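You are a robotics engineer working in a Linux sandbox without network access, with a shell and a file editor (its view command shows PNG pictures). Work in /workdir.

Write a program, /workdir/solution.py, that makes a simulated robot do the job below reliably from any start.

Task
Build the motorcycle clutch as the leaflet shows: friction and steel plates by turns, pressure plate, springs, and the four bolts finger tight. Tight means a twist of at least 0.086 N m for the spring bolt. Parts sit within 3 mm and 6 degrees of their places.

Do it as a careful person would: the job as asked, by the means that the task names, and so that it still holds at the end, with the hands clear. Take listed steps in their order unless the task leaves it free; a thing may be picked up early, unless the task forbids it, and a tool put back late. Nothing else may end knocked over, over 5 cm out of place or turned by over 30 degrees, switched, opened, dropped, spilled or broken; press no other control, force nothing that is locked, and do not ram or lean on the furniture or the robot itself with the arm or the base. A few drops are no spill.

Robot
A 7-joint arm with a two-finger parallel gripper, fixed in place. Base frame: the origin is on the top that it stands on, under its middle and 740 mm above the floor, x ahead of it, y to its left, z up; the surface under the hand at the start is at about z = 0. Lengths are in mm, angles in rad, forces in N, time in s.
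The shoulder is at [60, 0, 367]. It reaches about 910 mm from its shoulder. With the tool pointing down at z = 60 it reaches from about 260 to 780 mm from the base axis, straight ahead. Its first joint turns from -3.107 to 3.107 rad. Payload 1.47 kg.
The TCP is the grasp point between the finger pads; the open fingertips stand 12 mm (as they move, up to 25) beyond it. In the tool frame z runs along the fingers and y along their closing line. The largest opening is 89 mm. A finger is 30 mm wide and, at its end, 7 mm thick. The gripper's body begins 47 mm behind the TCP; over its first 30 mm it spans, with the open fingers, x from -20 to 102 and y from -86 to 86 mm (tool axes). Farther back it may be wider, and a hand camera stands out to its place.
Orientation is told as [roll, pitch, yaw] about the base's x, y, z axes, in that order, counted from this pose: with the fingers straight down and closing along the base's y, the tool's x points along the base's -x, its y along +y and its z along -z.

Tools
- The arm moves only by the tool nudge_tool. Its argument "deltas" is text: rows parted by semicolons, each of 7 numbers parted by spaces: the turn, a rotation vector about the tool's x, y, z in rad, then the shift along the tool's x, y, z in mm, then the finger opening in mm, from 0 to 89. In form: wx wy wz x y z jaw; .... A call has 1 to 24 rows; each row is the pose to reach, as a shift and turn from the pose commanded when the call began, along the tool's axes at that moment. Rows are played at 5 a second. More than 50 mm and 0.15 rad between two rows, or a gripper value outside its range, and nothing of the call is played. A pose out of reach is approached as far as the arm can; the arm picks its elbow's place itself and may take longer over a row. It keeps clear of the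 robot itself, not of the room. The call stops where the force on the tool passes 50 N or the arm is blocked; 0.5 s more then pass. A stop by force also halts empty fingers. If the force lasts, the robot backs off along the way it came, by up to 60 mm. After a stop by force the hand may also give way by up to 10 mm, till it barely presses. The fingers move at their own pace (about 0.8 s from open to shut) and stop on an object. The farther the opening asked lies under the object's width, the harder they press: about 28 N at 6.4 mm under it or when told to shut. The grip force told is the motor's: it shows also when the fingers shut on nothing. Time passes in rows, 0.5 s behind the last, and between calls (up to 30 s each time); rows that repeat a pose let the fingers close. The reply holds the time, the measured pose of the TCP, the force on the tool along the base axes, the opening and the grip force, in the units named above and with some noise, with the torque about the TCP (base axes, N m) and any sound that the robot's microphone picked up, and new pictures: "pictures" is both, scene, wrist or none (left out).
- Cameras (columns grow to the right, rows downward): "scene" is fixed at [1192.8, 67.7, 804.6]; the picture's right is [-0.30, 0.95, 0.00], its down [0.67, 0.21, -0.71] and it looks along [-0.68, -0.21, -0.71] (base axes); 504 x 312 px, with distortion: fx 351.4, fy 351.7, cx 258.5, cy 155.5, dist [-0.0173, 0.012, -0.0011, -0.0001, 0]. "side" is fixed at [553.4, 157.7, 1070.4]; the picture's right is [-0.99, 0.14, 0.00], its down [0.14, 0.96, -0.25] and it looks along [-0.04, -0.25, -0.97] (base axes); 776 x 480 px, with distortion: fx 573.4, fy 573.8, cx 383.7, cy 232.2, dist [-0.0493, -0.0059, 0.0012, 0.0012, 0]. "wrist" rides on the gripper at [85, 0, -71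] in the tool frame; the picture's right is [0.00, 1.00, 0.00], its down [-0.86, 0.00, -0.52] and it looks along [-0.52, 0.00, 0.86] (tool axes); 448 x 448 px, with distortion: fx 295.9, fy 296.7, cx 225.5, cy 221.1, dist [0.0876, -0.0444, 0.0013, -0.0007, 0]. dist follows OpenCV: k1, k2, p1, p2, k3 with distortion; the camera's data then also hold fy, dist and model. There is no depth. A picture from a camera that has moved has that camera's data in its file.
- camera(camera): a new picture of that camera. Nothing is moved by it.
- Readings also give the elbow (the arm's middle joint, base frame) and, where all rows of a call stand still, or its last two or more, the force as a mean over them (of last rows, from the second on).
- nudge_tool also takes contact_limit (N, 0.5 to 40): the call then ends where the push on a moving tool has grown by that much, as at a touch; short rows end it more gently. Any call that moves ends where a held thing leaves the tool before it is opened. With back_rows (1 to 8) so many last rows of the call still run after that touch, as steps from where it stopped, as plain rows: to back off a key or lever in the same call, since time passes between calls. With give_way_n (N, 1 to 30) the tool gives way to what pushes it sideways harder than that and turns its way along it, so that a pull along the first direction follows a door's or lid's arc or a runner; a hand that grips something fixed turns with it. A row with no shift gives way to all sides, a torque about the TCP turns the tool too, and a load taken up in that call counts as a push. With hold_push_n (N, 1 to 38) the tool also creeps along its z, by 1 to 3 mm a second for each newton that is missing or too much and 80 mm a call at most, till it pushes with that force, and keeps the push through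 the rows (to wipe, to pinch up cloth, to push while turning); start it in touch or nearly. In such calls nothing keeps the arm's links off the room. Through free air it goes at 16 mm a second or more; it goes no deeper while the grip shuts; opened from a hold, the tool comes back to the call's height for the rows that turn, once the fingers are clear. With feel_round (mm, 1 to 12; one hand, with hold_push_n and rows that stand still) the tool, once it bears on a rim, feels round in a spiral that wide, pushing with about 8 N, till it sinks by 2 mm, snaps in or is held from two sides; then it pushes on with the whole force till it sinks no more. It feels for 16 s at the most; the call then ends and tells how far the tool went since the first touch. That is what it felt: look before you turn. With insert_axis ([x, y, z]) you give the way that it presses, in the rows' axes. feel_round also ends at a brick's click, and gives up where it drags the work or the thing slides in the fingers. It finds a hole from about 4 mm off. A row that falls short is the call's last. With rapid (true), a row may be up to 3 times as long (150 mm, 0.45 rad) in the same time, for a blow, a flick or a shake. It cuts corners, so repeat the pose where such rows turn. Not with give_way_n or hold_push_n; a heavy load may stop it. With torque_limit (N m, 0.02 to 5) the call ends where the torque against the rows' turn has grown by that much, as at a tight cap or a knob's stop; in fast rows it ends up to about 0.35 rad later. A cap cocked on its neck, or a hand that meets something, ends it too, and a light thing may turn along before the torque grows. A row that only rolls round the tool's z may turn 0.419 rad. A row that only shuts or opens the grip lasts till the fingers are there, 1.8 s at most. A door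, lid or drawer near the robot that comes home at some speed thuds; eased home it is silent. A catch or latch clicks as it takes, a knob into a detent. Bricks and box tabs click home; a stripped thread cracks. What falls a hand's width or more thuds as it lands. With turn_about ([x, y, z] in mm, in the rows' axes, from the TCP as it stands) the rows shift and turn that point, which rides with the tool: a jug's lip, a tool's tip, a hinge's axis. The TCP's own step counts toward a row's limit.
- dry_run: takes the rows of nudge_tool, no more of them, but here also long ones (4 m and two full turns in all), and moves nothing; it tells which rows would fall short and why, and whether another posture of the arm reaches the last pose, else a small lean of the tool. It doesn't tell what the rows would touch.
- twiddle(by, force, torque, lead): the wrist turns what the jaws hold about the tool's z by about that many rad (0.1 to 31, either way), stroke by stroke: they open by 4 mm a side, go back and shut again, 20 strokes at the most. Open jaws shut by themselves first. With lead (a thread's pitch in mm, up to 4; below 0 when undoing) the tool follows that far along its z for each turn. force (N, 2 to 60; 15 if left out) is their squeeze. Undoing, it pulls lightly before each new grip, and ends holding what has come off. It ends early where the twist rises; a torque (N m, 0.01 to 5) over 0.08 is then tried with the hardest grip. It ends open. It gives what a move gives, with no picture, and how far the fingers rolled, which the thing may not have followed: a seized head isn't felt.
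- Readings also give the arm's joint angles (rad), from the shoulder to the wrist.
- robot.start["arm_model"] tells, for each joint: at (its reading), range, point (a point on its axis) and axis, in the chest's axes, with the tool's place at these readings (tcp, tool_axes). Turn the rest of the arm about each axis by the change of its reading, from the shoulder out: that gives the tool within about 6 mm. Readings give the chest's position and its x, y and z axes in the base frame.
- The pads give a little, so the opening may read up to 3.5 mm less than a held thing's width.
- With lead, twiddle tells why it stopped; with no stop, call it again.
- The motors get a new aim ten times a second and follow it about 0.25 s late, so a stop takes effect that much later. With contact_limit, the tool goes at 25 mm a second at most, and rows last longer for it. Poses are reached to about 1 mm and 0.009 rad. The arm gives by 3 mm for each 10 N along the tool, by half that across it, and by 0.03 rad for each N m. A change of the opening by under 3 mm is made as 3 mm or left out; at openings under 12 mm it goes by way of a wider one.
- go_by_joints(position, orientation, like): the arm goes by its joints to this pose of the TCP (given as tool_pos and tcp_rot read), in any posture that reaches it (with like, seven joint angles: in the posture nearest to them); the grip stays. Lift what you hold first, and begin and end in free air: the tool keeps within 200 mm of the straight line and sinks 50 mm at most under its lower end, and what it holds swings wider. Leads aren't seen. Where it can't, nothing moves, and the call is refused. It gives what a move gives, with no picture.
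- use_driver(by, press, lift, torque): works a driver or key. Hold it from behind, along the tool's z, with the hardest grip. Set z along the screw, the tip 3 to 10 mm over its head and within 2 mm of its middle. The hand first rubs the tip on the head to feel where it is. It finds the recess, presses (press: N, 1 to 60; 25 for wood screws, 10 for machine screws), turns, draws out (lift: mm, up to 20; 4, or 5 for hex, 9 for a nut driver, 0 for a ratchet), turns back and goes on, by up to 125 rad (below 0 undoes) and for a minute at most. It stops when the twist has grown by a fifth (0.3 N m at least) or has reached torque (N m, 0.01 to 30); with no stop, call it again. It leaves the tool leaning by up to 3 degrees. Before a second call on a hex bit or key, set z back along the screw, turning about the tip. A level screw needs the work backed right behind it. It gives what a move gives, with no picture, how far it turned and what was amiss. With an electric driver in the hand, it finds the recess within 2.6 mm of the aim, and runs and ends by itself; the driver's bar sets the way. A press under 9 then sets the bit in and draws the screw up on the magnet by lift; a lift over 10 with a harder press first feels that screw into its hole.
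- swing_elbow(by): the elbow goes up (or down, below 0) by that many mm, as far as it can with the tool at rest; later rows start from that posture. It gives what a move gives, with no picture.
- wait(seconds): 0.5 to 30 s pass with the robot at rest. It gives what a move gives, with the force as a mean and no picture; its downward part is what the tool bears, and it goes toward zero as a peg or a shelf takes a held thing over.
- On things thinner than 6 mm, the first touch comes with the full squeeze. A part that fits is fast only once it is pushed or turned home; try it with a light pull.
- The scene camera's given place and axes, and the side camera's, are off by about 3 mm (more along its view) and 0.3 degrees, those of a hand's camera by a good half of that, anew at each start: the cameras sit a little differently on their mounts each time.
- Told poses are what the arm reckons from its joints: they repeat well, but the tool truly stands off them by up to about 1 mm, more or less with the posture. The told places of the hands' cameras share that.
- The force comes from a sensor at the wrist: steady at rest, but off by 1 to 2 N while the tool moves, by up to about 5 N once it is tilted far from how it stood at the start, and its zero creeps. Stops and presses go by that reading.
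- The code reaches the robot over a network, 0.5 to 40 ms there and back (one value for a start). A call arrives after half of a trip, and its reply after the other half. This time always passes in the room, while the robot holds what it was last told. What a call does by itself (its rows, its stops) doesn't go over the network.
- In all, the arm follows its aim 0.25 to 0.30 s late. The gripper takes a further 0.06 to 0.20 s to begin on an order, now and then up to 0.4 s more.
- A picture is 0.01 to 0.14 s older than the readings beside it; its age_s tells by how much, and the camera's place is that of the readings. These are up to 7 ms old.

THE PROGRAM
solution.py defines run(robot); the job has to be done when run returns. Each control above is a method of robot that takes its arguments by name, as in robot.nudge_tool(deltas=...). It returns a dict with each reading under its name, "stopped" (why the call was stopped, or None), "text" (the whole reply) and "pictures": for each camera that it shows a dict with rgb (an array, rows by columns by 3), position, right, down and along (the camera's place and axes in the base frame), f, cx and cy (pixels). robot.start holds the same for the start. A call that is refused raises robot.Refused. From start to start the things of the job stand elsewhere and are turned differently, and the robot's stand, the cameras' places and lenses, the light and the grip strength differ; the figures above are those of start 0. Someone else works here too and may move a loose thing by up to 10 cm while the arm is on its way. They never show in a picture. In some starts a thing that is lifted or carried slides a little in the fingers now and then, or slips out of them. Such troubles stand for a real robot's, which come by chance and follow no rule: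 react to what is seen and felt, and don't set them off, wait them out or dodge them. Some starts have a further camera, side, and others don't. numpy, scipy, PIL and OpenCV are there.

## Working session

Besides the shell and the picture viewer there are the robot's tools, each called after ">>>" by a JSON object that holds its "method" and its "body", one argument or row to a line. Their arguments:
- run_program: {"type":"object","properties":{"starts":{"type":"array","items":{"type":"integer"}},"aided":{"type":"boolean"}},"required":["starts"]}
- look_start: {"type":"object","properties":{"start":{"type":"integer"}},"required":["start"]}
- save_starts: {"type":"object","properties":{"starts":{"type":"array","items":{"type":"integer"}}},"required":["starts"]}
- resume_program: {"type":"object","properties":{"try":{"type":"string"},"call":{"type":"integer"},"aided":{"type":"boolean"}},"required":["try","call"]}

Start 0 reads:
t: 0.0
tool_pos: [210.7, -292.5, 296.5]
tcp_rot: [0.0, -0.002, 0.0]
contact_force: [0.0, 0.0, 0.0]
torque: [0.0, 0.0, 0.0]
gripper_width: 88.9
grip_force: 0.1
joint angles: [-1.171, -0.452, 0.07, 2.564, 0.038, 1.028, 2.012]
elbow: [32.1, 76.1, 653.0]
chest position: [-0.1, 0.1, 367.1]
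chest axes: [[1.0, 0.0, 0.0], [0.0, 1.0, 0.0], [0.0, 0.0, 1.0]]
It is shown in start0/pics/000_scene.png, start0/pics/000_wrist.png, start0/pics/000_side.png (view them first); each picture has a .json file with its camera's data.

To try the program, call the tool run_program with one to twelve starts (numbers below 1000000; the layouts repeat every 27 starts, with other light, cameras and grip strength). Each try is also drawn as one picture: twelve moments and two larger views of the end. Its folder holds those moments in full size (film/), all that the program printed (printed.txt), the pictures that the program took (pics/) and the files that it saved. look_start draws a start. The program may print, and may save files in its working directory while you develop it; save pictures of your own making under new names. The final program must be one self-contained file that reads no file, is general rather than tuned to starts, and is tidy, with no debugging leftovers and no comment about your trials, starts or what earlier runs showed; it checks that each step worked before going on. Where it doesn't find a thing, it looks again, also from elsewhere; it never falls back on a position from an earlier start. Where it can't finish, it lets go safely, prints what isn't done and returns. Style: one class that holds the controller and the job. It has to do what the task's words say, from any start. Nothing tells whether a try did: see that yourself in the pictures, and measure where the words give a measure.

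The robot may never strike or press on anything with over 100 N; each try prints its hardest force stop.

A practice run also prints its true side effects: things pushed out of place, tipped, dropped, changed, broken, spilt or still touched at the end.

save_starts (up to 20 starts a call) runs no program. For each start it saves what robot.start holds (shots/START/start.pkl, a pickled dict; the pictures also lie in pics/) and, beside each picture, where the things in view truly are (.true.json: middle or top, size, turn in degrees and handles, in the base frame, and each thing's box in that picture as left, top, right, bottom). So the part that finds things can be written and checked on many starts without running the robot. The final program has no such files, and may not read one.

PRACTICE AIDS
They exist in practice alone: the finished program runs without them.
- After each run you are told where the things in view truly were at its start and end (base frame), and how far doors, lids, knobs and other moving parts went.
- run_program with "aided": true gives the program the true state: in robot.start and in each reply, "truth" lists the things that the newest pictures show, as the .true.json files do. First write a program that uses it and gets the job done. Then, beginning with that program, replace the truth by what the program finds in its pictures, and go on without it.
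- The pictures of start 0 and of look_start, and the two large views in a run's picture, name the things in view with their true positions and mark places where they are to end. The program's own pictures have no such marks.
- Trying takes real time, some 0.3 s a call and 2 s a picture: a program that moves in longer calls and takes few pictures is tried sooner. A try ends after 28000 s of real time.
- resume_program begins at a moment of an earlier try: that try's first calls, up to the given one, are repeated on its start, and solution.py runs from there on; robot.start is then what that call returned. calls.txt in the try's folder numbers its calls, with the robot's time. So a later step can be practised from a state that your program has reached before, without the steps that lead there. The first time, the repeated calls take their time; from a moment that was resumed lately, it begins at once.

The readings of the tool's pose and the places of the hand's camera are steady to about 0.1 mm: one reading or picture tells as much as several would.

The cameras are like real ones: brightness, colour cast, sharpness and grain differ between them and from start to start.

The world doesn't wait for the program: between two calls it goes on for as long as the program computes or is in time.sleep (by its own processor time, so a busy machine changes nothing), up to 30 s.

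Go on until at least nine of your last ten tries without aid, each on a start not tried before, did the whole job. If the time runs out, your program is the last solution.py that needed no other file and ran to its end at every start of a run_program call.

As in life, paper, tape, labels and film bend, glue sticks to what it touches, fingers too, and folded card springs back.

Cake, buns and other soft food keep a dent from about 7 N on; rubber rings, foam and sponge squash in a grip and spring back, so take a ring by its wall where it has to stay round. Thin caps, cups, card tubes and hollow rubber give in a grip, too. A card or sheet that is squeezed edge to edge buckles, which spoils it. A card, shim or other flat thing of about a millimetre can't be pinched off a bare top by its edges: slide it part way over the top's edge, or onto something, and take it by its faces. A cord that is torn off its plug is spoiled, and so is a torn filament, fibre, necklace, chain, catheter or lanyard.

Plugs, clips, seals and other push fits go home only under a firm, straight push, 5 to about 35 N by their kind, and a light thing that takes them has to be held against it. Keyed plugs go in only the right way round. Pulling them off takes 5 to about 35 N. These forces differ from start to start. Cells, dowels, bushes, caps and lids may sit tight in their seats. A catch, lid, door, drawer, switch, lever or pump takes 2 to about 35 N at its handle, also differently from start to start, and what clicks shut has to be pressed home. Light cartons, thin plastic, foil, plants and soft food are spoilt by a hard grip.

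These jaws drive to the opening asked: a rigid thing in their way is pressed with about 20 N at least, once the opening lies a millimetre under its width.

```bash
cd /workdir; ls -laR . | head -50; for f in start0/pics/*.json; do echo $f; cat $f; echo; done; nproc; free -g; python3 -c "import numpy, scipy, cv2, PIL; print(numpy.__version__, scipy.__version__, cv2.__version__, PIL.__version__)"
```

```text
.:
total 16
drwxr-xr-x  4 agent agent 4096 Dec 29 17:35 .
drwxr-xr-x 22 root  root  4096 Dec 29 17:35 ..
drwxr-xr-x  2 agent agent 4096 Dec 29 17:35 pics
drwxr-xr-x  3 agent agent 4096 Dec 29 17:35 start0

./pics:
total 8
drwxr-xr-x 2 agent agent 4096 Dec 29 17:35 .
drwxr-xr-x 4 agent agent 4096 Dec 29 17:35 ..

./start0:
total 12
drwxr-xr-x 3 agent agent 4096 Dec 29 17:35 .
drwxr-xr-x 4 agent agent 4096 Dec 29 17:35 ..
drwxr-xr-x 2 agent agent 4096 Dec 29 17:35 pics

./start0/pics:
total 1172
drwxr-xr-x 2 agent agent   4096 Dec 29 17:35 .
drwxr-xr-x 3 agent agent   4096 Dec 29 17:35 ..
-rw-r--r-- 1 agent agent    271 Jan  1  1970 000_scene.json
-rw-r--r-- 1 agent agent 265180 Jan  1  1970 000_scene.png
-rw-r--r-- 1 agent agent    274 Jan  1  1970 000_side.json
-rw-r--r-- 1 agent agent 579666 Jan  1  1970 000_side.png
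-rw-r--r-- 1 agent agent    273 Jan  1  1970 000_wrist.json
-rw-r--r-- 1 agent agent 330974 Jan  1  1970 000_wrist.png
start0/pics/000_scene.json
{"position": [1192.8, 67.7, 804.6], "right": [-0.3, 0.9539, 0.0], "down": [0.6732, 0.2117, -0.7085], "along": [-0.6759, -0.2125, -0.7057], "f": 351.4, "cx": 258.5, "cy": 155.5, "fy": 351.7, "dist": [-0.0173, 0.012, -0.0011, -0.0001, 0], "model": "radial", "age_s": 0.118}
start0/pics/000_side.json
{"position": [553.4, 157.7, 1070.4], "right": [-0.9896, 0.1437, 0.0], "down": [0.139, 0.9571, -0.2544], "along": [-0.0366, -0.2517, -0.9671], "f": 573.4, "cx": 383.7, "cy": 232.2, "fy": 573.8, "dist": [-0.0493, -0.0059, 0.0012, 0.0012, 0], "model": "radial", "age_s": 0.108}
start0/pics/000_wrist.json
{"position": [125.3, -292.1, 367.6], "right": [-0.0013, 1.0, -0.0017], "down": [0.8549, 0.002, 0.5189], "along": [0.5189, -0.0007, -0.8549], "f": 295.9, "cx": 225.5, "cy": 221.1, "fy": 296.7, "dist": [0.0876, -0.0444, 0.0013, -0.0007, 0], "model": "radial", "age_s": 0.038}
2
               total        used        free      shared  buff/cache   available
Mem:               3           0           3           0           0           3
Swap:              0           0           0
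2.3.5 1.16.1 4.12.0 12.3.0
```

View /workdir/start0/pics/000_scene.png

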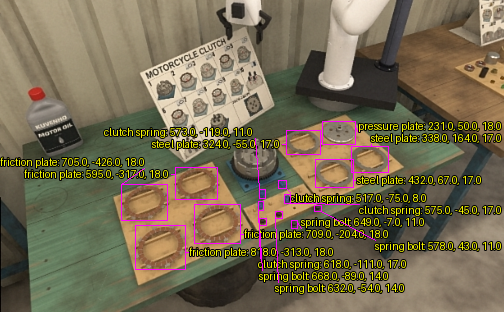

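View /workdir/start0/pics/000_wrist.png

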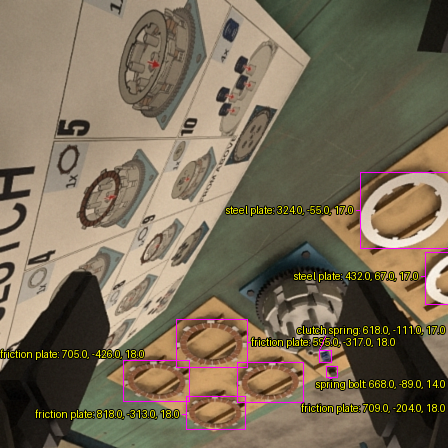

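View /workdir/start0/pics/000_side.png

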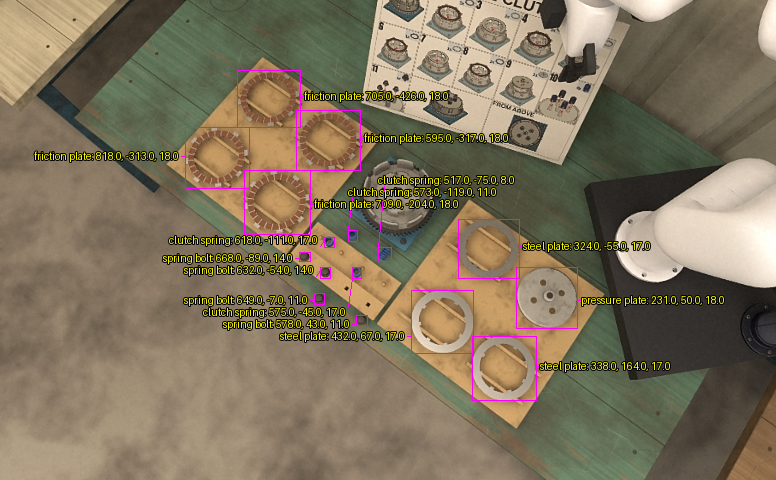

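>>> {"method": "save_starts", "body": {
  "starts": [0,1,2,3,4,5,6,7,8,9,10,11,12,13,14,15,16,17,18,19]
}}

```text
shots/0: start.pkl, pics/000_scene.true.json, pics/000_wrist.true.json, pics/000_side.true.json
shots/1: start.pkl, pics/000_scene.true.json, pics/000_wrist.true.json, pics/000_side.true.json
shots/2: start.pkl, pics/000_scene.true.json, pics/000_wrist.true.json, pics/000_side.true.json
shots/3: start.pkl, pics/000_scene.true.json, pics/000_wrist.true.json, pics/000_side.true.json
shots/4: start.pkl, pics/000_scene.true.json, pics/000_wrist.true.json, pics/000_side.true.json
shots/5: start.pkl, pics/000_scene.true.json, pics/000_wrist.true.json, pics/000_side.true.json
shots/6: start.pkl, pics/000_scene.true.json, pics/000_wrist.true.json, pics/000_side.true.json
shots/7: start.pkl, pics/000_scene.true.json, pics/000_wrist.true.json, pics/000_side.true.json
shots/8: start.pkl, pics/000_scene.true.json, pics/000_wrist.true.json, pics/000_side.true.json
shots/9: start.pkl, pics/000_scene.true.json, pics/000_wrist.true.json, pics/000_side.true.json
shots/10: start.pkl, pics/000_scene.true.json, pics/000_wrist.true.json, pics/000_side.true.json
shots/11: start.pkl, pics/000_scene.true.json, pics/000_wrist.true.json, pics/000_side.true.json
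shots/12: start.pkl, pics/000_scene.true.json, pics/000_wrist.true.json, pics/000_side.true.json
shots/13: start.pkl, pics/000_scene.true.json, pics/000_wrist.true.json, pics/000_side.true.json
shots/14: start.pkl, pics/000_scene.true.json, pics/000_wrist.true.json, pics/000_side.true.json
shots/15: start.pkl, pics/000_scene.true.json, pics/000_wrist.true.json, pics/000_side.true.json
shots/16: start.pkl, pics/000_scene.true.json, pics/000_wrist.true.json, pics/000_side.true.json
shots/17: start.pkl, pics/000_scene.true.json, pics/000_wrist.true.json, pics/000_side.true.json
shots/18: start.pkl, pics/000_scene.true.json, pics/000_wrist.true.json, pics/000_side.true.json
shots/19: start.pkl, pics/000_scene.true.json, pics/000_wrist.true.json, pics/000_side.true.json
```

>>> {"method": "save_starts", "body": {
  "starts": [20,21,22,23,24,25,26]
}}

```text
shots/20: start.pkl, pics/000_scene.true.json, pics/000_wrist.true.json, pics/000_side.true.json
shots/21: start.pkl, pics/000_scene.true.json, pics/000_wrist.true.json, pics/000_side.true.json
shots/22: start.pkl, pics/000_scene.true.json, pics/000_wrist.true.json, pics/000_side.true.json
shots/23: start.pkl, pics/000_scene.true.json, pics/000_wrist.true.json, pics/000_side.true.json
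shots/24: start.pkl, pics/000_scene.true.json, pics/000_wrist.true.json, pics/000_side.true.json
shots/25: start.pkl, pics/000_scene.true.json, pics/000_wrist.true.json, pics/000_side.true.json
shots/26: start.pkl, pics/000_scene.true.json, pics/000_wrist.true.json, pics/000_side.true.json
```

```bash
cd /workdir; ls shots/0 shots/0/pics; cat shots/0/pics/000_side.true.json; echo; python3 -c "
import pickle
d=pickle.load(open('shots/0/start.pkl','rb'))
for k,v in d.items():
    if k=='pictures':
        for c,p in v.items():
            print(c,{kk:(vv.shape if hasattr(vv,'shape') else vv) for kk,vv in p.items()})
    else: print(k,v)
"
```

```text
shots/0:
pics
start.pkl

shots/0/pics:
000_scene.json
000_scene.png
000_scene.true.json
000_side.json
000_side.png
000_side.true.json
000_wrist.json
000_wrist.png
000_wrist.true.json
{"time_s": 0.0, "things": [{"name": "friction plate", "centre": [709.0, -204.0, 18.0], "size": [126.0, 126.0, 3.0], "yaw": 135.0, "tilt": 0, "foot_top_z": [16.0, 19.0], "box": [244, 170, 310, 234]}, {"name": "steel plate", "centre": [432.0, 67.0, 17.0], "size": [113.0, 113.0, 2.0], "yaw": 133.0, "tilt": 0, "foot_top_z": [16.0, 18.0], "box": [411, 290, 473, 353]}, {"name": "friction plate", "centre": [595.0, -317.0, 18.0], "size": [126.0, 126.0, 3.0], "yaw": 135.0, "tilt": 0, "foot_top_z": [16.0, 19.0], "box": [296, 110, 360, 170]}, {"name": "steel plate", "centre": [324.0, -55.0, 17.0], "size": [113.0, 113.0, 2.0], "yaw": 134.0, "tilt": 0, "foot_top_z": [16.0, 18.0], "box": [458, 219, 519, 278]}, {"name": "friction plate", "centre": [818.0, -313.0, 18.0], "size": [126.0, 126.0, 3.0], "yaw": 135.0, "tilt": 0, "foot_top_z": [16.0, 19.0], "box": [185, 127, 249, 188]}, {"name": "steel plate", "centre": [338.0, 164.0, 17.0], "size": [113.0, 113.0, 2.0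], "yaw": 139.0, "tilt": 0, "foot_top_z": [16.0, 18.0], "box": [472, 336, 536, 400]}, {"name": "friction plate", "centre": [705.0, -426.0, 18.0], "size": [126.0, 126.0, 3.0], "yaw": 135.0, "tilt": 0, "foot_top_z": [16.0, 19.0], "box": [237, 70, 300, 127]}, {"name": "pressure plate", "centre": [231.0, 50.0, 18.0], "size": [112.0, 112.0, 23.0], "yaw": 141.0, "tilt": 0, "foot_top_z": [6.0, 29.0], "box": [516, 267, 577, 328]}, {"name": "clutch spring", "centre": [618.0, -111.0, 17.0], "size": [17.0, 17.0, 22.0], "yaw": -125.0, "tilt": 0, "foot_top_z": [6.0, 28.0], "box": [324, 237, 334, 247]}, {"name": "clutch spring", "centre": [573.0, -119.0, 11.0], "size": [17.0, 17.0, 22.0], "yaw": 70.0, "tilt": 0, "foot_top_z": [0.0, 22.0], "box": [348, 230, 357, 241]}, {"name": "clutch spring", "centre": [517.0, -75.0, 8.0], "size": [17.0, 17.0, 22.0], "yaw": 135.0, "tilt": 90, "foot_top_z": [-3.0, 20.0], "box": [378, 247, 391, 261]}, {"name": "clutch spring", "centre": [575.0, -45.0, 17.0], "size": [17.0, 17.0, 22.0], "yaw": -104.0, "tilt": 0, "foot_top_z": [6.0, 28.0], "box": [352, 267, 361, 278]}, {"name": "spring bolt", "centre": [668.0, -89.0, 14.0], "size": [19.0, 19.0, 22.0], "yaw": 135.0, "tilt": 0, "foot_top_z": [3.0, 25.0], "box": [299, 252, 310, 261]}, {"name": "spring bolt", "centre": [632.0, -54.0, 14.0], "size": [19.0, 19.0, 22.0], "yaw": 135.0, "tilt": 0, "foot_top_z": [3.0, 25.0], "box": [320, 267, 330, 278]}, {"name": "spring bolt", "centre": [649.0, -7.0, 11.0], "size": [19.0, 19.0, 22.0], "yaw": 27.0, "tilt": 0, "foot_top_z": [0.0, 22.0], "box": [314, 293, 324, 304]}, {"name": "spring bolt", "centre": [578.0, 43.0, 11.0], "size": [19.0, 19.0, 22.0], "yaw": -160.0, "tilt": 0, "foot_top_z": [0.0, 22.0], "box": [356, 315, 367, 325]}]}
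stopped None
text t: 0.0
tool_pos: [210.7, -292.5, 296.5]
tcp_rot: [0.0, -0.002, 0.0]
contact_force: [0.0, 0.0, 0.0]
torque: [0.0, 0.0, 0.0]
gripper_width: 88.9
grip_force: 0.1
joint angles: [-1.171, -0.452, 0.07, 2.564, 0.038, 1.028, 2.012]
elbow: [32.1, 76.1, 653.0]
chest position: [-0.1, 0.1, 367.1]
chest axes: [[1.0, 0.0, 0.0], [0.0, 1.0, 0.0], [0.0, 0.0, 1.0]]
t 0.0
tool_pos [210.7, -292.5, 296.5]
tcp_rot [0.0, -0.002, 0.0]
contact_force [0.0, 0.0, 0.0]
torque [0.0, 0.0, 0.0]
gripper_width 88.9
grip_force 0.1
joint angles [-1.171, -0.452, 0.07, 2.564, 0.038, 1.028, 2.012]
elbow [32.1, 76.1, 653.0]
chest position [-0.1, 0.1, 367.1]
chest axes [[1.0, 0.0, 0.0], [0.0, 1.0, 0.0], [0.0, 0.0, 1.0]]
scene {'position': (3,), 'right': (3,), 'down': (3,), 'along': (3,), 'f': 351.4, 'cx': 258.5, 'cy': 155.5, 'fy': 351.7, 'dist': (5,), 'model': 'radial', 'age_s': 0.118, 'rgb': (312, 504, 3)}
wrist {'position': (3,), 'right': (3,), 'down': (3,), 'along': (3,), 'f': 295.9, 'cx': 225.5, 'cy': 221.1, 'fy': 296.7, 'dist': (5,), 'model': 'radial', 'age_s': 0.038, 'rgb': (448, 448, 3)}
side {'position': (3,), 'right': (3,), 'down': (3,), 'along': (3,), 'f': 573.4, 'cx': 383.7, 'cy': 232.2, 'fy': 573.8, 'dist': (5,), 'model': 'radial', 'age_s': 0.108, 'rgb': (480, 776, 3)}
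arm_model {'at': [-1.17164, -0.45291, 0.07051, 2.56441, 0.0377, 1.02817, 2.01306], 'range': [[-3.05433, 3.05433], [-2.02458, 2.05949], [-3.05433, 3.05433], [-0.05236, 3.15905], [-3.05433, 3.05433], [-1.65806, 3.10669], [-3.05433, 3.05433]], 'point': [[60.0, 0.0, 0.0], [60.0, 0.0, 0.0], [10.2, 118.1, 263.5], [31.9, 76.2, 286.4], [177.6, -223.7, 176.3], [177.6, -223.7, 176.3], [210.4, -292.4, 79.4]], 'axis': [[0.0, 0.0, 1.0], [0.9214, 0.3886, 0.0], [-0.17, 0.4032, 0.8992], [0.8945, 0.446, -0.0308], [0.3681, -0.7739, -0.5153], [0.9034, 0.4288, 0.0015], [0.0019, -0.0004, -1.0]], 'slides': [False, False, False, False, False, False, False], 'tcp': [210.7, -292.5, -70.4], 'tool_axes': [[-1.0, -0.0008, -0.0019], [-0.0008, 1.0, -0.0004], [0.0019, -0.0004, -1.0]]}
```

```bash
cd /workdir; mkdir -p v; python3 -c "
import pickle, cv2, numpy as np, json
ims=[]
for s in range(27):
    d=pickle.load(open(f'shots/{s}/start.pkl','rb'))
    P=d['pictures']
    print(s, d['tool_pos'], d['tcp_rot'], {c:(p['rgb'].shape[:2], list(map(float,p['position'])), p['f']) for c,p in P.items()})
    im=P['scene']['rgb'][:,:,::-1].copy()
    im=cv2.resize(im,(504,312))
    cv2.putText(im,str(s),(5,25),0,0.8,(0,255,255),2)
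    ims.append(im)
for k in range(3):
    cv2.imwrite(f'v/scene{k}.png',np.vstack([np.hstack(ims[k*9+r*3:k*9+r*3+3]) for r in range(3)]))
"
```

```text
0 [210.7, -292.5, 296.5] [0.0, -0.002, 0.0] {'scene': ((312, 504), [1192.8, 67.7, 804.6], 351.4), 'wrist': ((448, 448), [125.3, -292.1, 367.6], 295.9), 'side': ((480, 776), [553.4, 157.7, 1070.4], 573.4)}
1 [330.1, -330.8, 291.0] [0.0, 0.0, 0.0] {'scene': ((312, 504), [747.3, -1020.8, 741.6], 343.7), 'wrist': ((448, 448), [245.1, -330.8, 362.0], 295.9), 'side': ((480, 776), [286.5, -481.3, 1109.9], 519.0)}
2 [417.2, -30.3, 331.0] [0.0, 0.0, -0.001] {'scene': ((312, 504), [1121.4, 26.2, 930.5], 377.8), 'wrist': ((448, 448), [331.8, -29.8, 402.2], 295.9), 'side': ((480, 776), [390.0, 196.5, 1066.2], 549.5)}
3 [379.9, 374.6, 364.6] [0.0, 0.0, -0.002] {'scene': ((312, 504), [871.2, 751.2, 832.2], 405.4), 'wrist': ((448, 448), [294.7, 374.7, 435.8], 295.9), 'side': ((480, 776), [418.1, 401.6, 1104.8], 548.8)}
4 [454.0, -90.8, 302.3] [-0.002, 0.0, -0.001] {'scene': ((312, 504), [903.5, 777.2, 783.4], 358.4), 'wrist': ((448, 448), [368.7, -90.5, 373.5], 295.9), 'side': ((480, 776), [445.2, 417.9, 1082.3], 581.5)}
5 [453.8, -91.4, 364.2] [0.0, 0.0, 0.002] {'scene': ((312, 504), [1336.4, -90.8, 683.8], 368.8), 'wrist': ((448, 448), [369.0, -91.5, 435.2], 295.9), 'side': ((480, 776), [822.0, -175.2, 1087.4], 522.7)}
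6 [248.1, 366.5, 359.6] [0.0, 0.0, -0.002] {'scene': ((312, 504), [1140.7, 588.9, 740.8], 319.0), 'wrist': ((448, 448), [163.0, 366.4, 430.5], 295.9), 'side': ((480, 776), [386.3, 515.2, 1051.2], 572.6)}
7 [445.7, 32.9, 327.5] [0.0, -0.002, 0.0] {'scene': ((312, 504), [741.2, 225.0, 1093.5], 378.2), 'wrist': ((448, 448), [360.7, 32.9, 398.7], 295.9), 'side': ((480, 776), [487.0, -331.7, 1090.2], 576.1)}
8 [375.4, 154.6, 374.8] [0.0, 0.002, 0.0] {'scene': ((312, 504), [1164.2, -539.2, 671.4], 373.9), 'wrist': ((448, 448), [290.4, 155.0, 446.2], 295.9), 'side': ((480, 776), [709.3, -146.5, 1117.1], 589.0)}
9 [240.3, -274.4, 285.0] [0.0, 0.0, 0.0] {'scene': ((312, 504), [1254.6, -275.3, 795.1], 333.8), 'wrist': ((448, 448), [155.3, -274.3, 356.0], 295.9), 'side': ((480, 776), [656.4, 29.3, 1114.7], 482.0)}
10 [444.9, -127.0, 293.8] [0.0, 0.0, 0.0] {'scene': ((312, 504), [1098.9, -154.5, 919.0], 352.7), 'wrist': ((448, 448), [359.9, -127.4, 365.1], 295.9), 'side': ((480, 776), [526.5, 67.4, 1095.5], 532.6)}
11 [290.0, 416.7, 313.0] [0.0, 0.0, -0.002] {'scene': ((312, 504), [1211.9, 687.7, 668.3], 347.4), 'wrist': ((448, 448), [204.9, 417.6, 384.2], 295.9), 'side': ((480, 776), [467.3, 464.4, 1114.0], 507.0)}
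12 [329.9, -292.3, 332.3] [0.0, 0.0, 0.0] {'scene': ((312, 504), [460.5, 714.9, 638.4], 366.8), 'wrist': ((448, 448), [244.5, -292.3, 403.1], 295.9), 'side': ((480, 776), [554.6, 214.4, 1071.1], 552.5)}
13 [432.2, 313.7, 330.4] [-0.002, 0.0, 0.0] {'scene': ((312, 504), [60.1, 693.9, 829.1], 380.8), 'wrist': ((448, 448), [346.8, 313.9, 401.3], 295.9), 'side': ((480, 776), [709.4, 474.0, 1051.5], 503.9)}
14 [514.8, 22.2, 329.5] [-0.002, 0.0, 0.0] {'scene': ((312, 504), [-261.3, 504.8, 680.0], 352.4), 'wrist': ((448, 448), [430.2, 22.0, 400.7], 295.9), 'side': ((480, 776), [751.6, 570.3, 1062.9], 558.4)}
15 [293.3, 274.7, 323.8] [0.0, -0.002, 0.0] {'scene': ((312, 504), [876.3, 905.4, 725.8], 401.3), 'wrist': ((448, 448), [208.2, 274.8, 395.0], 295.9), 'side': ((480, 776), [405.8, 564.1, 1057.4], 550.0)}
16 [461.4, 211.7, 278.4] [0.0, 0.0, -0.001] {'scene': ((312, 504), [957.1, 841.0, 726.6], 374.3), 'wrist': ((448, 448), [376.0, 212.4, 349.6], 295.9), 'side': ((480, 776), [351.4, 405.8, 1093.5], 627.2)}
17 [309.1, -263.9, 376.4] [0.0, 0.0, 0.0] {'scene': ((312, 504), [451.8, 704.8, 699.7], 366.4), 'wrist': ((448, 448), [224.0, -263.5, 447.5], 295.9), 'side': ((480, 776), [857.7, -131.7, 1053.4], 513.6)}
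18 [216.0, 462.3, 382.4] [0.0, 0.0, -0.002] {'scene': ((312, 504), [-204.4, 367.0, 772.5], 349.5), 'wrist': ((448, 448), [131.5, 462.2, 453.6], 295.9), 'side': ((480, 776), [438.8, 570.0, 1064.5], 609.8)}
19 [359.5, 139.5, 387.8] [0.001, 0.002, -0.002] {'scene': ((312, 504), [835.4, 133.0, 1057.9], 338.9), 'wrist': ((448, 448), [275.1, 139.9, 459.5], 295.9), 'side': ((480, 776), [405.1, -392.7, 1057.9], 502.9)}
20 [422.1, 327.0, 347.0] [0.0, 0.0, 0.0] {'scene': ((312, 504), [629.0, 150.3, 1120.6], 343.1), 'wrist': ((448, 448), [336.9, 327.2, 418.4], 295.9), 'side': ((480, 776), [595.1, 703.9, 804.2], 599.8)}
21 [223.1, 321.2, 288.0] [0.002, 0.0, 0.002] {'scene': ((312, 504), [954.9, 721.1, 820.3], 351.8), 'wrist': ((448, 448), [137.9, 321.3, 359.3], 295.9), 'side': ((480, 776), [432.2, 413.4, 1086.0], 555.9)}
22 [416.9, -13.0, 336.8] [0.007, 0.004, -0.005] {'scene': ((312, 504), [995.7, 710.0, 780.2], 377.3), 'wrist': ((448, 448), [331.8, -13.1, 408.3], 295.9), 'side': ((480, 776), [397.2, 322.4, 1108.4], 595.1)}
23 [181.9, 373.2, 289.8] [0.0, 0.0, 0.0] {'scene': ((312, 504), [1073.7, 710.4, 813.6], 353.7), 'wrist': ((448, 448), [97.4, 373.2, 360.9], 295.9), 'side': ((480, 776), [383.2, 456.2, 1111.8], 627.2)}
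24 [420.3, 85.6, 356.0] [0.0, 0.0, 0.0] {'scene': ((312, 504), [1274.4, -194.9, 814.0], 344.5), 'wrist': ((448, 448), [335.2, 85.3, 427.0], 295.9), 'side': ((480, 776), [702.1, 31.7, 1120.6], 546.0)}
25 [446.8, -122.2, 290.7] [0.0, 0.0, 0.0] {'scene': ((312, 504), [891.8, 606.0, 883.4], 354.8), 'wrist': ((448, 448), [361.4, -122.4, 361.9], 295.9), 'side': ((480, 776), [689.8, -7.7, 1090.5], 577.8)}
26 [309.8, 294.3, 331.1] [0.0, 0.0, -0.002] {'scene': ((312, 504), [952.4, 1137.8, 967.9], 414.2), 'wrist': ((448, 448), [225.0, 294.1, 402.3], 295.9), 'side': ((480, 776), [370.7, 429.9, 1093.9], 581.6)}
```

View /workdir/v/scene0.png

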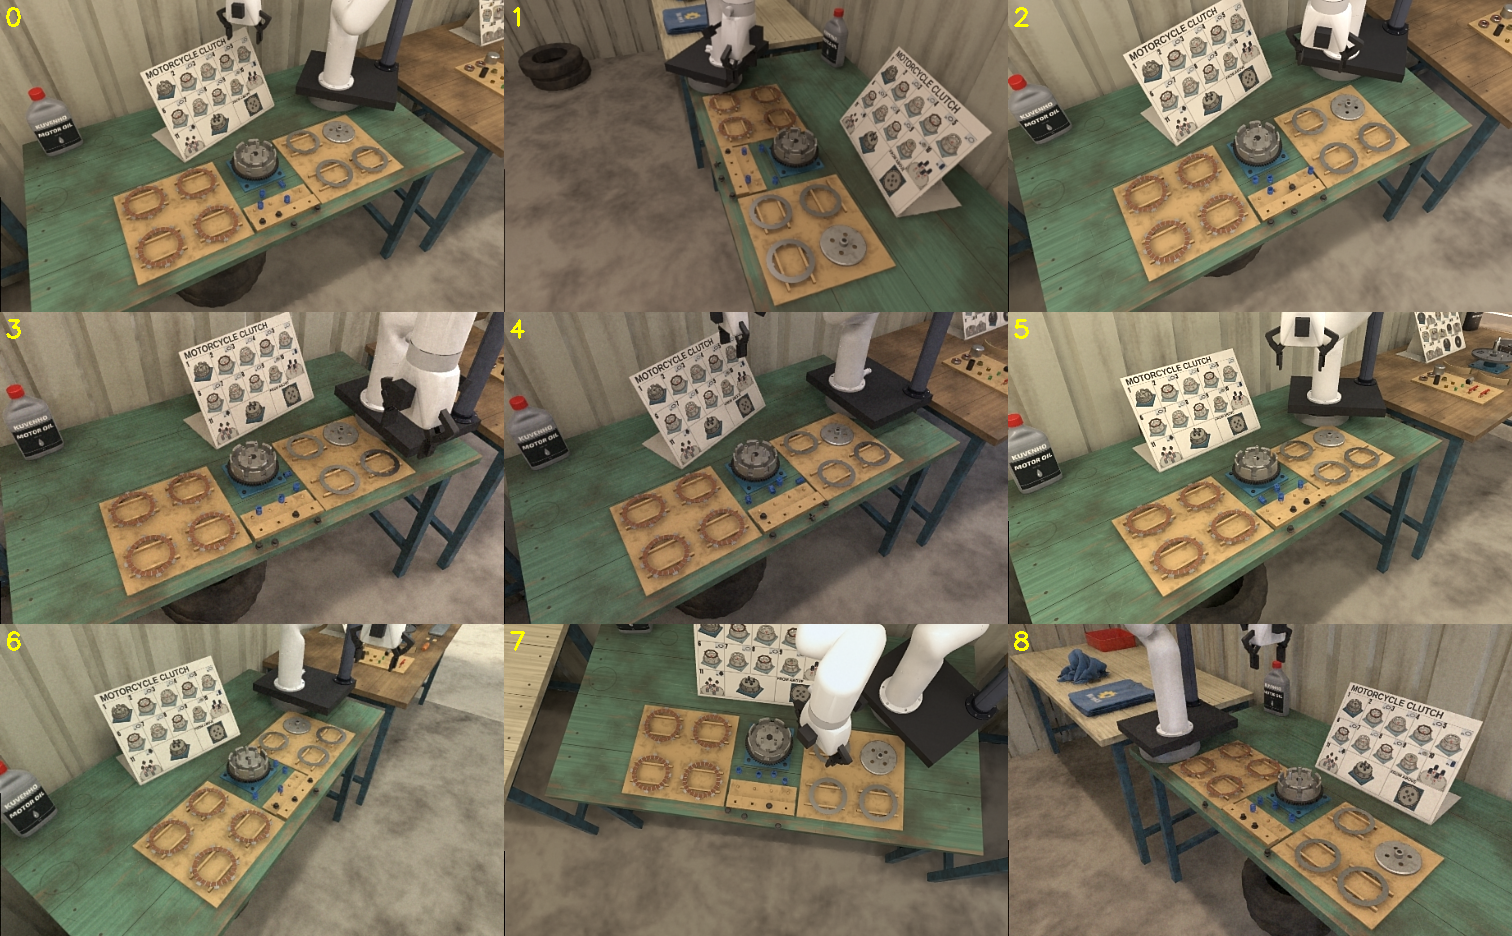

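```bash
cd /workdir; python3 -c "
import json, numpy as np
for s in range(27):
    T={}
    for c in ['scene','side','wrist']:
        for t in json.load(open(f'shots/{s}/pics/000_{c}.true.json'))['things']:
            T[(t['name'],tuple(t['centre']))]=t
    print(s,len(T))
    for n in sorted(set(k[0] for k in T)):
        print('   ',n[:8],' '.join('(%d,%d,%d r%d y%d%s)'%(*t['centre'],np.hypot(*t['centre'][:2]),t['yaw'],' T%d'%t['tilt'] if t['tilt'] else '') for k,t in T.items() if k[0]==n))
"
```

```text
0 16
    clutch s (618,-111,17 r627 y-125) (573,-119,11 r585 y70) (517,-75,8 r522 y135 T90) (575,-45,17 r576 y-104)
    friction (709,-204,18 r737 y135) (595,-317,18 r674 y135) (818,-313,18 r875 y135) (705,-426,18 r823 y135)
    pressure (231,50,18 r236 y141)
    spring b (668,-89,14 r673 y135) (632,-54,14 r634 y135) (649,-7,11 r649 y27) (578,43,11 r579 y-160)
    steel pl (432,67,17 r437 y133) (324,-55,17 r328 y134) (338,164,17 r375 y139)
1 16
    clutch s (370,-304,11 r478 y145) (332,-347,17 r480 y-61) (469,-408,11 r621 y-74) (401,-445,17 r599 y82)
    friction (246,-256,18 r355 y-45) (359,-143,18 r386 y-45) (137,-146,18 r200 y-45) (250,-33,18 r252 y-45)
    pressure (707,-524,18 r880 y-38)
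    spring b (287,-370,14 r468 y-45) (285,-426,9 r512 y-133 T111) (328,-474,11 r576 y-97) (390,-515,11 r646 y161)
    steel pl (508,-517,17 r724 y-45) (610,-423,17 r742 y-45) (611,-623,17 r872 y-47)
2 16
    clutch s (581,-149,11 r599 y-159) (607,-99,17 r615 y121) (566,-111,11 r576 y-35) (512,-4,17 r512 y-103)
    friction (709,-204,18 r737 y135) (595,-317,18 r674 y135) (818,-313,18 r875 y135) (705,-426,18 r823 y135)
    pressure (233,64,18 r241 y139)
    spring b (697,-74,11 r700 y16) (651,-21,11 r651 y89) (581,-42,17 r582 y-2) (589,47,11 r590 y-61)
    steel pl (447,67,17 r451 y137) (329,-44,17 r331 y133) (337,168,17 r376 y135)
3 16
    clutch s (563,154,17 r583 y-59) (491,145,17 r511 y-93) (432,123,11 r449 y49) (426,67,8 r431 y-92 T90)
    friction (695,157,18 r712 y180) (695,-3,18 r695 y180) (850,157,18 r864 y180) (850,-3,18 r850 y180)
    pressure (189,-8,18 r189 y-174)
    spring b (573,257,11 r627 y99) (612,249,11 r660 y59) (485,209,14 r528 y180) (445,251,11 r510 y50)
    steel pl (313,158,17 r350 y-176) (325,-3,17 r325 y180) (170,157,17 r231 y180)
4 16
    clutch s (589,208,8 r624 y-22 T90) (513,213,8 r555 y-14 T90) (478,200,11 r518 y-89) (424,226,8 r480 y-90 T90)
    friction (695,257,18 r740 y180) (695,97,18 r701 y180) (850,257,18 r888 y180) (850,97,18 r855 y180)
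    pressure (193,123,18 r228 y175)
    spring b (589,287,17 r655 y79) (599,347,11 r692 y1) (477,351,9 r592 y-92 T111) (420,340,11 r540 y-180)
    steel pl (319,265,17 r414 y179) (325,97,17 r339 y180) (167,258,17 r307 y179)
5 16
    clutch s (557,-177,8 r584 y-47 T90) (550,-125,17 r564 y133) (484,-72,17 r489 y-68) (504,-140,11 r523 y-57)
    friction (673,-239,18 r714 y135) (562,-351,18 r662 y135) (783,-349,18 r857 y135) (670,-462,18 r813 y135)
    pressure (202,22,18 r203 y131)
    spring b (668,-93,11 r674 y112) (597,-89,14 r603 y135) (561,-54,14 r563 y135) (557,-9,11 r557 y-142)
    steel pl (412,23,17 r412 y135) (298,-91,17 r311 y135) (321,123,17 r343 y136)
6 16
    clutch s (588,198,11 r620 y-14) (523,250,17 r579 y179) (434,213,11 r483 y173) (422,169,11 r454 y-76)
    friction (695,257,18 r740 y180) (695,97,18 r701 y180) (850,257,18 r888 y180) (850,97,18 r855 y180)
    pressure (181,115,18 r214 y168)
    spring b (592,278,17 r654 y-91) (535,309,14 r617 y180) (463,345,11 r577 y-52) (435,309,14 r533 y180)
    steel pl (316,258,17 r407 y-177) (325,97,17 r339 y180) (170,257,17 r308 y180)
7 16
    clutch s (566,-127,11 r580 y48) (526,-79,11 r531 y32) (490,-53,11 r492 y24) (476,-16,11 r476 y-108)
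    friction (673,-168,18 r693 y135) (560,-281,18 r626 y135) (783,-278,18 r830 y135) (670,-391,18 r775 y135)
    pressure (201,97,18 r223 y133)
    spring b (665,-45,11 r666 y96) (637,-2,11 r637 y-161) (561,17,14 r561 y135) (577,80,11 r582 y-115)
    steel pl (405,97,17 r416 y138) (296,-14,17 r296 y139) (302,203,17 r363 y135)
8 16
    clutch s (481,31,11 r481 y149) (502,-13,17 r502 y-4) (529,48,11 r531 y-116) (603,43,11 r604 y75)
    friction (355,-7,18 r355 y0) (355,153,18 r386 y0) (200,-7,18 r200 y0) (200,153,18 r251 y0)
    pressure (881,134,18 r891 y0)
    spring b (394,-105,11 r407 y-117) (515,-59,14 r518 y0) (565,-59,14 r568 y0) (660,-98,11 r667 y-14)
    steel pl (749,-11,17 r749 y2) (726,159,17 r743 y3) (880,-7,17 r880 y0)
9 16
    clutch s (599,-159,11 r619 y-48) (618,-117,17 r628 y139) (532,-97,11 r540 y168) (515,-25,17 r515 y162)
    friction (709,-204,18 r737 y135) (595,-317,18 r674 y135) (818,-313,18 r875 y135) (705,-426,18 r823 y135)
    pressure (240,52,18 r245 y133)
    spring b (777,-137,11 r788 y-116) (632,-54,14 r634 y135) (627,5,11 r627 y96) (579,-30,17 r579 y-39)
    steel pl (447,58,17 r450 y135) (334,-55,17 r338 y135) (335,145,17 r365 y136)
10 16
    clutch s (568,-195,8 r600 y-32 T90) (558,-96,17 r566 y-104) (521,-158,11 r544 y-143) (464,-88,8 r472 y-48 T90)
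    friction (673,-239,18 r714 y135) (560,-352,18 r661 y135) (783,-349,18 r857 y135) (670,-462,18 r813 y135)
    pressure (216,30,18 r218 y137)
    spring b (666,-117,11 r676 y166) (641,-90,11 r647 y149) (590,-6,11 r590 y-66) (526,-18,14 r526 y135)
    steel pl (412,23,17 r412 y135) (292,-84,17 r303 y131) (302,132,17 r329 y135)
11 16
    clutch s (588,215,8 r626 y-173 T90) (539,226,11 r584 y-134) (498,201,11 r537 y66) (458,210,8 r503 y-1 T90)
    friction (695,257,18 r740 y180) (695,97,18 r701 y180) (850,257,18 r888 y180) (850,97,18 r855 y180)
    pressure (190,83,18 r207 y-180)
    spring b (652,355,11 r742 y20) (535,309,14 r617 y180) (485,309,14 r575 y180) (435,309,14 r533 y180)
    steel pl (324,241,17 r403 y-180) (325,97,17 r339 y180) (190,260,17 r322 y179)
12 16
    clutch s (604,-141,11 r620 y-63) (552,-105,11 r561 y18) (584,-85,17 r590 y128) (478,-19,17 r478 y123)
    friction (705,-200,18 r732 y139) (594,-317,18 r673 y134) (818,-313,18 r875 y135) (705,-426,18 r823 y135)
    pressure (239,50,18 r244 y134)
    spring b (668,-89,14 r673 y135) (662,-24,11 r662 y114) (616,18,11 r616 y-10) (573,53,11 r575 y-21)
    steel pl (446,65,17 r450 y135) (334,-55,17 r338 y135) (337,168,17 r376 y135)
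13 16
    clutch s (572,276,17 r635 y-102) (520,219,11 r564 y85) (474,250,17 r535 y-15) (440,277,17 r519 y85)
    friction (695,257,18 r740 y-180) (695,97,18 r701 y-180) (850,257,18 r888 y-180) (850,97,18 r855 y-180)
    pressure (183,125,18 r221 y175)
    spring b (585,309,14 r661 y-180) (535,309,14 r617 y-180) (461,346,11 r576 y83) (393,351,11 r526 y153)
    steel pl (322,251,17 r408 y178) (325,97,17 r339 y-180) (170,257,17 r308 y-180)
14 16
    clutch s (592,221,11 r631 y-126) (475,200,11 r515 y-51) (522,254,17 r580 y-174) (431,241,17 r493 y-85)
    friction (695,257,18 r740 y180) (700,96,18 r706 y-177) (850,257,18 r888 y180) (850,97,18 r855 y180)
    pressure (188,115,18 r220 y174)
    spring b (612,356,11 r708 y169) (528,351,11 r634 y-89) (485,309,14 r575 y180) (484,348,11 r596 y124)
    steel pl (330,237,17 r406 y179) (325,97,17 r339 y180) (170,257,17 r308 y180)
15 16
    clutch s (495,223,11 r542 y-145) (535,261,17 r595 y180) (485,261,17 r550 y180) (454,212,8 r501 y-173 T90)
    friction (695,257,18 r740 y180) (695,97,18 r701 y180) (850,257,18 r888 y180) (850,97,18 r855 y180)
    pressure (188,93,18 r209 y178)
    spring b (551,361,11 r658 y-126) (535,309,14 r617 y180) (485,309,14 r575 y180) (449,356,11 r573 y-1)
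    steel pl (325,257,17 r414 y180) (325,97,17 r339 y180) (170,257,17 r308 y180)
16 16
    clutch s (578,203,11 r612 y-69) (568,241,17 r617 y103) (470,270,17 r542 y61) (417,249,17 r485 y14)
    friction (695,257,18 r740 y180) (695,97,18 r701 y180) (850,257,18 r888 y180) (850,97,18 r855 y180)
    pressure (185,100,18 r210 y-178)
    spring b (585,309,14 r661 y180) (546,340,11 r643 y-58) (485,309,14 r575 y180) (348,355,11 r497 y115)
    steel pl (325,257,17 r414 y180) (327,97,17 r341 y179) (184,256,17 r315 y-177)
17 16
    clutch s (558,-134,8 r573 y-86 T90) (573,-71,17 r577 y119) (520,-60,11 r523 y-39) (507,-6,17 r507 y-154)
    friction (673,-168,18 r693 y135) (560,-281,18 r626 y135) (783,-278,18 r830 y135) (670,-391,18 r775 y135)
    pressure (216,81,18 r230 y135)
    spring b (632,-54,14 r634 y135) (597,-18,14 r597 y135) (561,17,14 r561 y135) (560,71,11 r564 y-109)
    steel pl (412,93,17 r422 y135) (298,-20,17 r298 y135) (309,187,17 r361 y132)
18 16
    clutch s (585,261,17 r640 y180) (456,251,17 r520 y178) (430,209,11 r478 y-118) (420,273,17 r500 y164)
    friction (695,257,18 r740 y180) (695,97,18 r701 y180) (850,257,18 r888 y180) (850,97,18 r855 y180)
    pressure (184,93,18 r206 y176)
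    spring b (585,309,14 r661 y180) (541,355,11 r647 y100) (461,339,11 r572 y58) (284,351,11 r451 y-105)
    steel pl (311,240,17 r392 y176) (325,97,17 r339 y180) (170,257,17 r308 y180)
19 16
    clutch s (588,-190,11 r617 y-11) (548,-101,11 r557 y-16) (546,-43,17 r547 y148) (433,-88,11 r441 y141)
    friction (709,-204,18 r737 y135) (595,-317,18 r674 y135) (818,-313,18 r875 y135) (705,-426,18 r823 y135)
    pressure (243,62,18 r250 y139)
    spring b (685,-62,11 r687 y95) (632,-54,14 r634 y135) (597,-18,14 r597 y135) (561,17,14 r561 y135)
    steel pl (432,71,17 r437 y139) (334,-55,17 r338 y135) (337,168,17 r376 y135)
20 16
    clutch s (615,-37,17 r616 y128) (589,-64,11 r592 y160) (546,17,17 r546 y131) (502,57,17 r505 y144)
    friction (708,-133,18 r720 y135) (595,-246,18 r643 y135) (818,-243,18 r853 y135) (705,-356,18 r789 y135)
    pressure (228,133,18 r263 y134)
    spring b (713,-6,9 r713 y-49 T110) (600,4,17 r600 y-113) (610,83,11 r615 y71) (510,190,11 r544 y-26)
    steel pl (438,137,17 r458 y137) (316,33,17 r317 y129) (342,232,17 r413 y135)
21 16
    clutch s (607,213,11 r643 y75) (558,257,17 r614 y-173) (512,225,11 r559 y-94) (445,250,17 r510 y-172)
    friction (695,257,18 r740 y180) (695,97,18 r701 y180) (850,257,18 r888 y180) (850,97,18 r855 y180)
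    pressure (184,121,18 r220 y179)
    spring b (585,309,14 r661 y180) (535,309,14 r617 y180) (510,346,11 r616 y112) (423,351,11 r549 y127)
    steel pl (315,261,17 r409 y177) (317,98,17 r331 y-176) (170,257,17 r308 y180)
22 16
    clutch s (586,142,17 r602 y7) (538,116,8 r550 y4 T90) (464,107,8 r476 y4 T90) (413,110,11 r427 y-65)
    friction (695,157,18 r712 y180) (695,-3,18 r695 y180) (850,157,18 r864 y180) (850,-3,18 r850 y180)
    pressure (192,5,18 r192 y-177)
    spring b (662,248,11 r706 y61) (520,249,9 r576 y-92 T111) (485,209,14 r528 y180) (416,255,11 r487 y119)
    steel pl (320,160,17 r357 y175) (325,-3,17 r325 y180) (170,157,17 r231 y180)
23 16
    clutch s (603,247,17 r651 y-138) (540,240,17 r590 y116) (464,201,11 r505 y-72) (449,260,17 r518 y-171)
    friction (695,257,18 r740 y180) (695,97,18 r701 y180) (850,257,18 r888 y180) (850,97,18 r855 y180)
    pressure (193,90,18 r212 y-177)
    spring b (585,309,14 r661 y180) (572,354,11 r672 y-42) (454,347,11 r571 y131) (412,350,9 r540 y-82 T111)
    steel pl (310,264,17 r407 y-179) (325,97,17 r339 y180) (173,240,17 r295 y178)
24 16
    clutch s (582,-129,11 r596 y-115) (535,-100,11 r544 y-60) (514,-69,11 r518 y120) (503,-11,17 r503 y-71)
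    friction (709,-204,18 r737 y135) (595,-317,18 r674 y135) (818,-313,18 r875 y135) (705,-426,18 r823 y135)
    pressure (237,46,18 r241 y129)
    spring b (668,-89,14 r673 y135) (651,-18,11 r651 y146) (626,14,11 r626 y86) (532,102,11 r541 y-19)
    steel pl (447,58,17 r450 y135) (334,-55,17 r338 y135) (354,160,17 r388 y138)
25 16
    clutch s (607,125,11 r619 y-56) (525,104,11 r535 y-16) (550,149,17 r569 y177) (448,104,11 r459 y55)
    friction (695,157,18 r712 y180) (695,-3,18 r695 y180) (850,157,18 r864 y180) (850,-3,18 r850 y180)
    pressure (185,16,18 r185 y172)
    spring b (585,209,14 r621 y180) (535,247,11 r589 y-139) (443,239,11 r503 y45) (397,254,11 r471 y-119)
    steel pl (325,157,17 r360 y180) (327,3,17 r327 y179) (175,158,17 r235 y176)
26 16
    clutch s (585,261,17 r640 y180) (545,213,8 r585 y-173 T90) (476,275,17 r549 y-158) (435,244,17 r498 y31)
    friction (682,257,18 r728 y-177) (695,97,18 r701 y180) (850,257,18 r888 y180) (850,97,18 r855 y180)
    pressure (176,111,18 r208 y173)
    spring b (585,309,14 r661 y180) (535,309,14 r617 y180) (512,357,11 r624 y67) (403,326,11 r518 y-8 T28)
    steel pl (319,254,17 r407 y-175) (315,103,17 r331 y-179) (170,257,17 r308 y180)
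```

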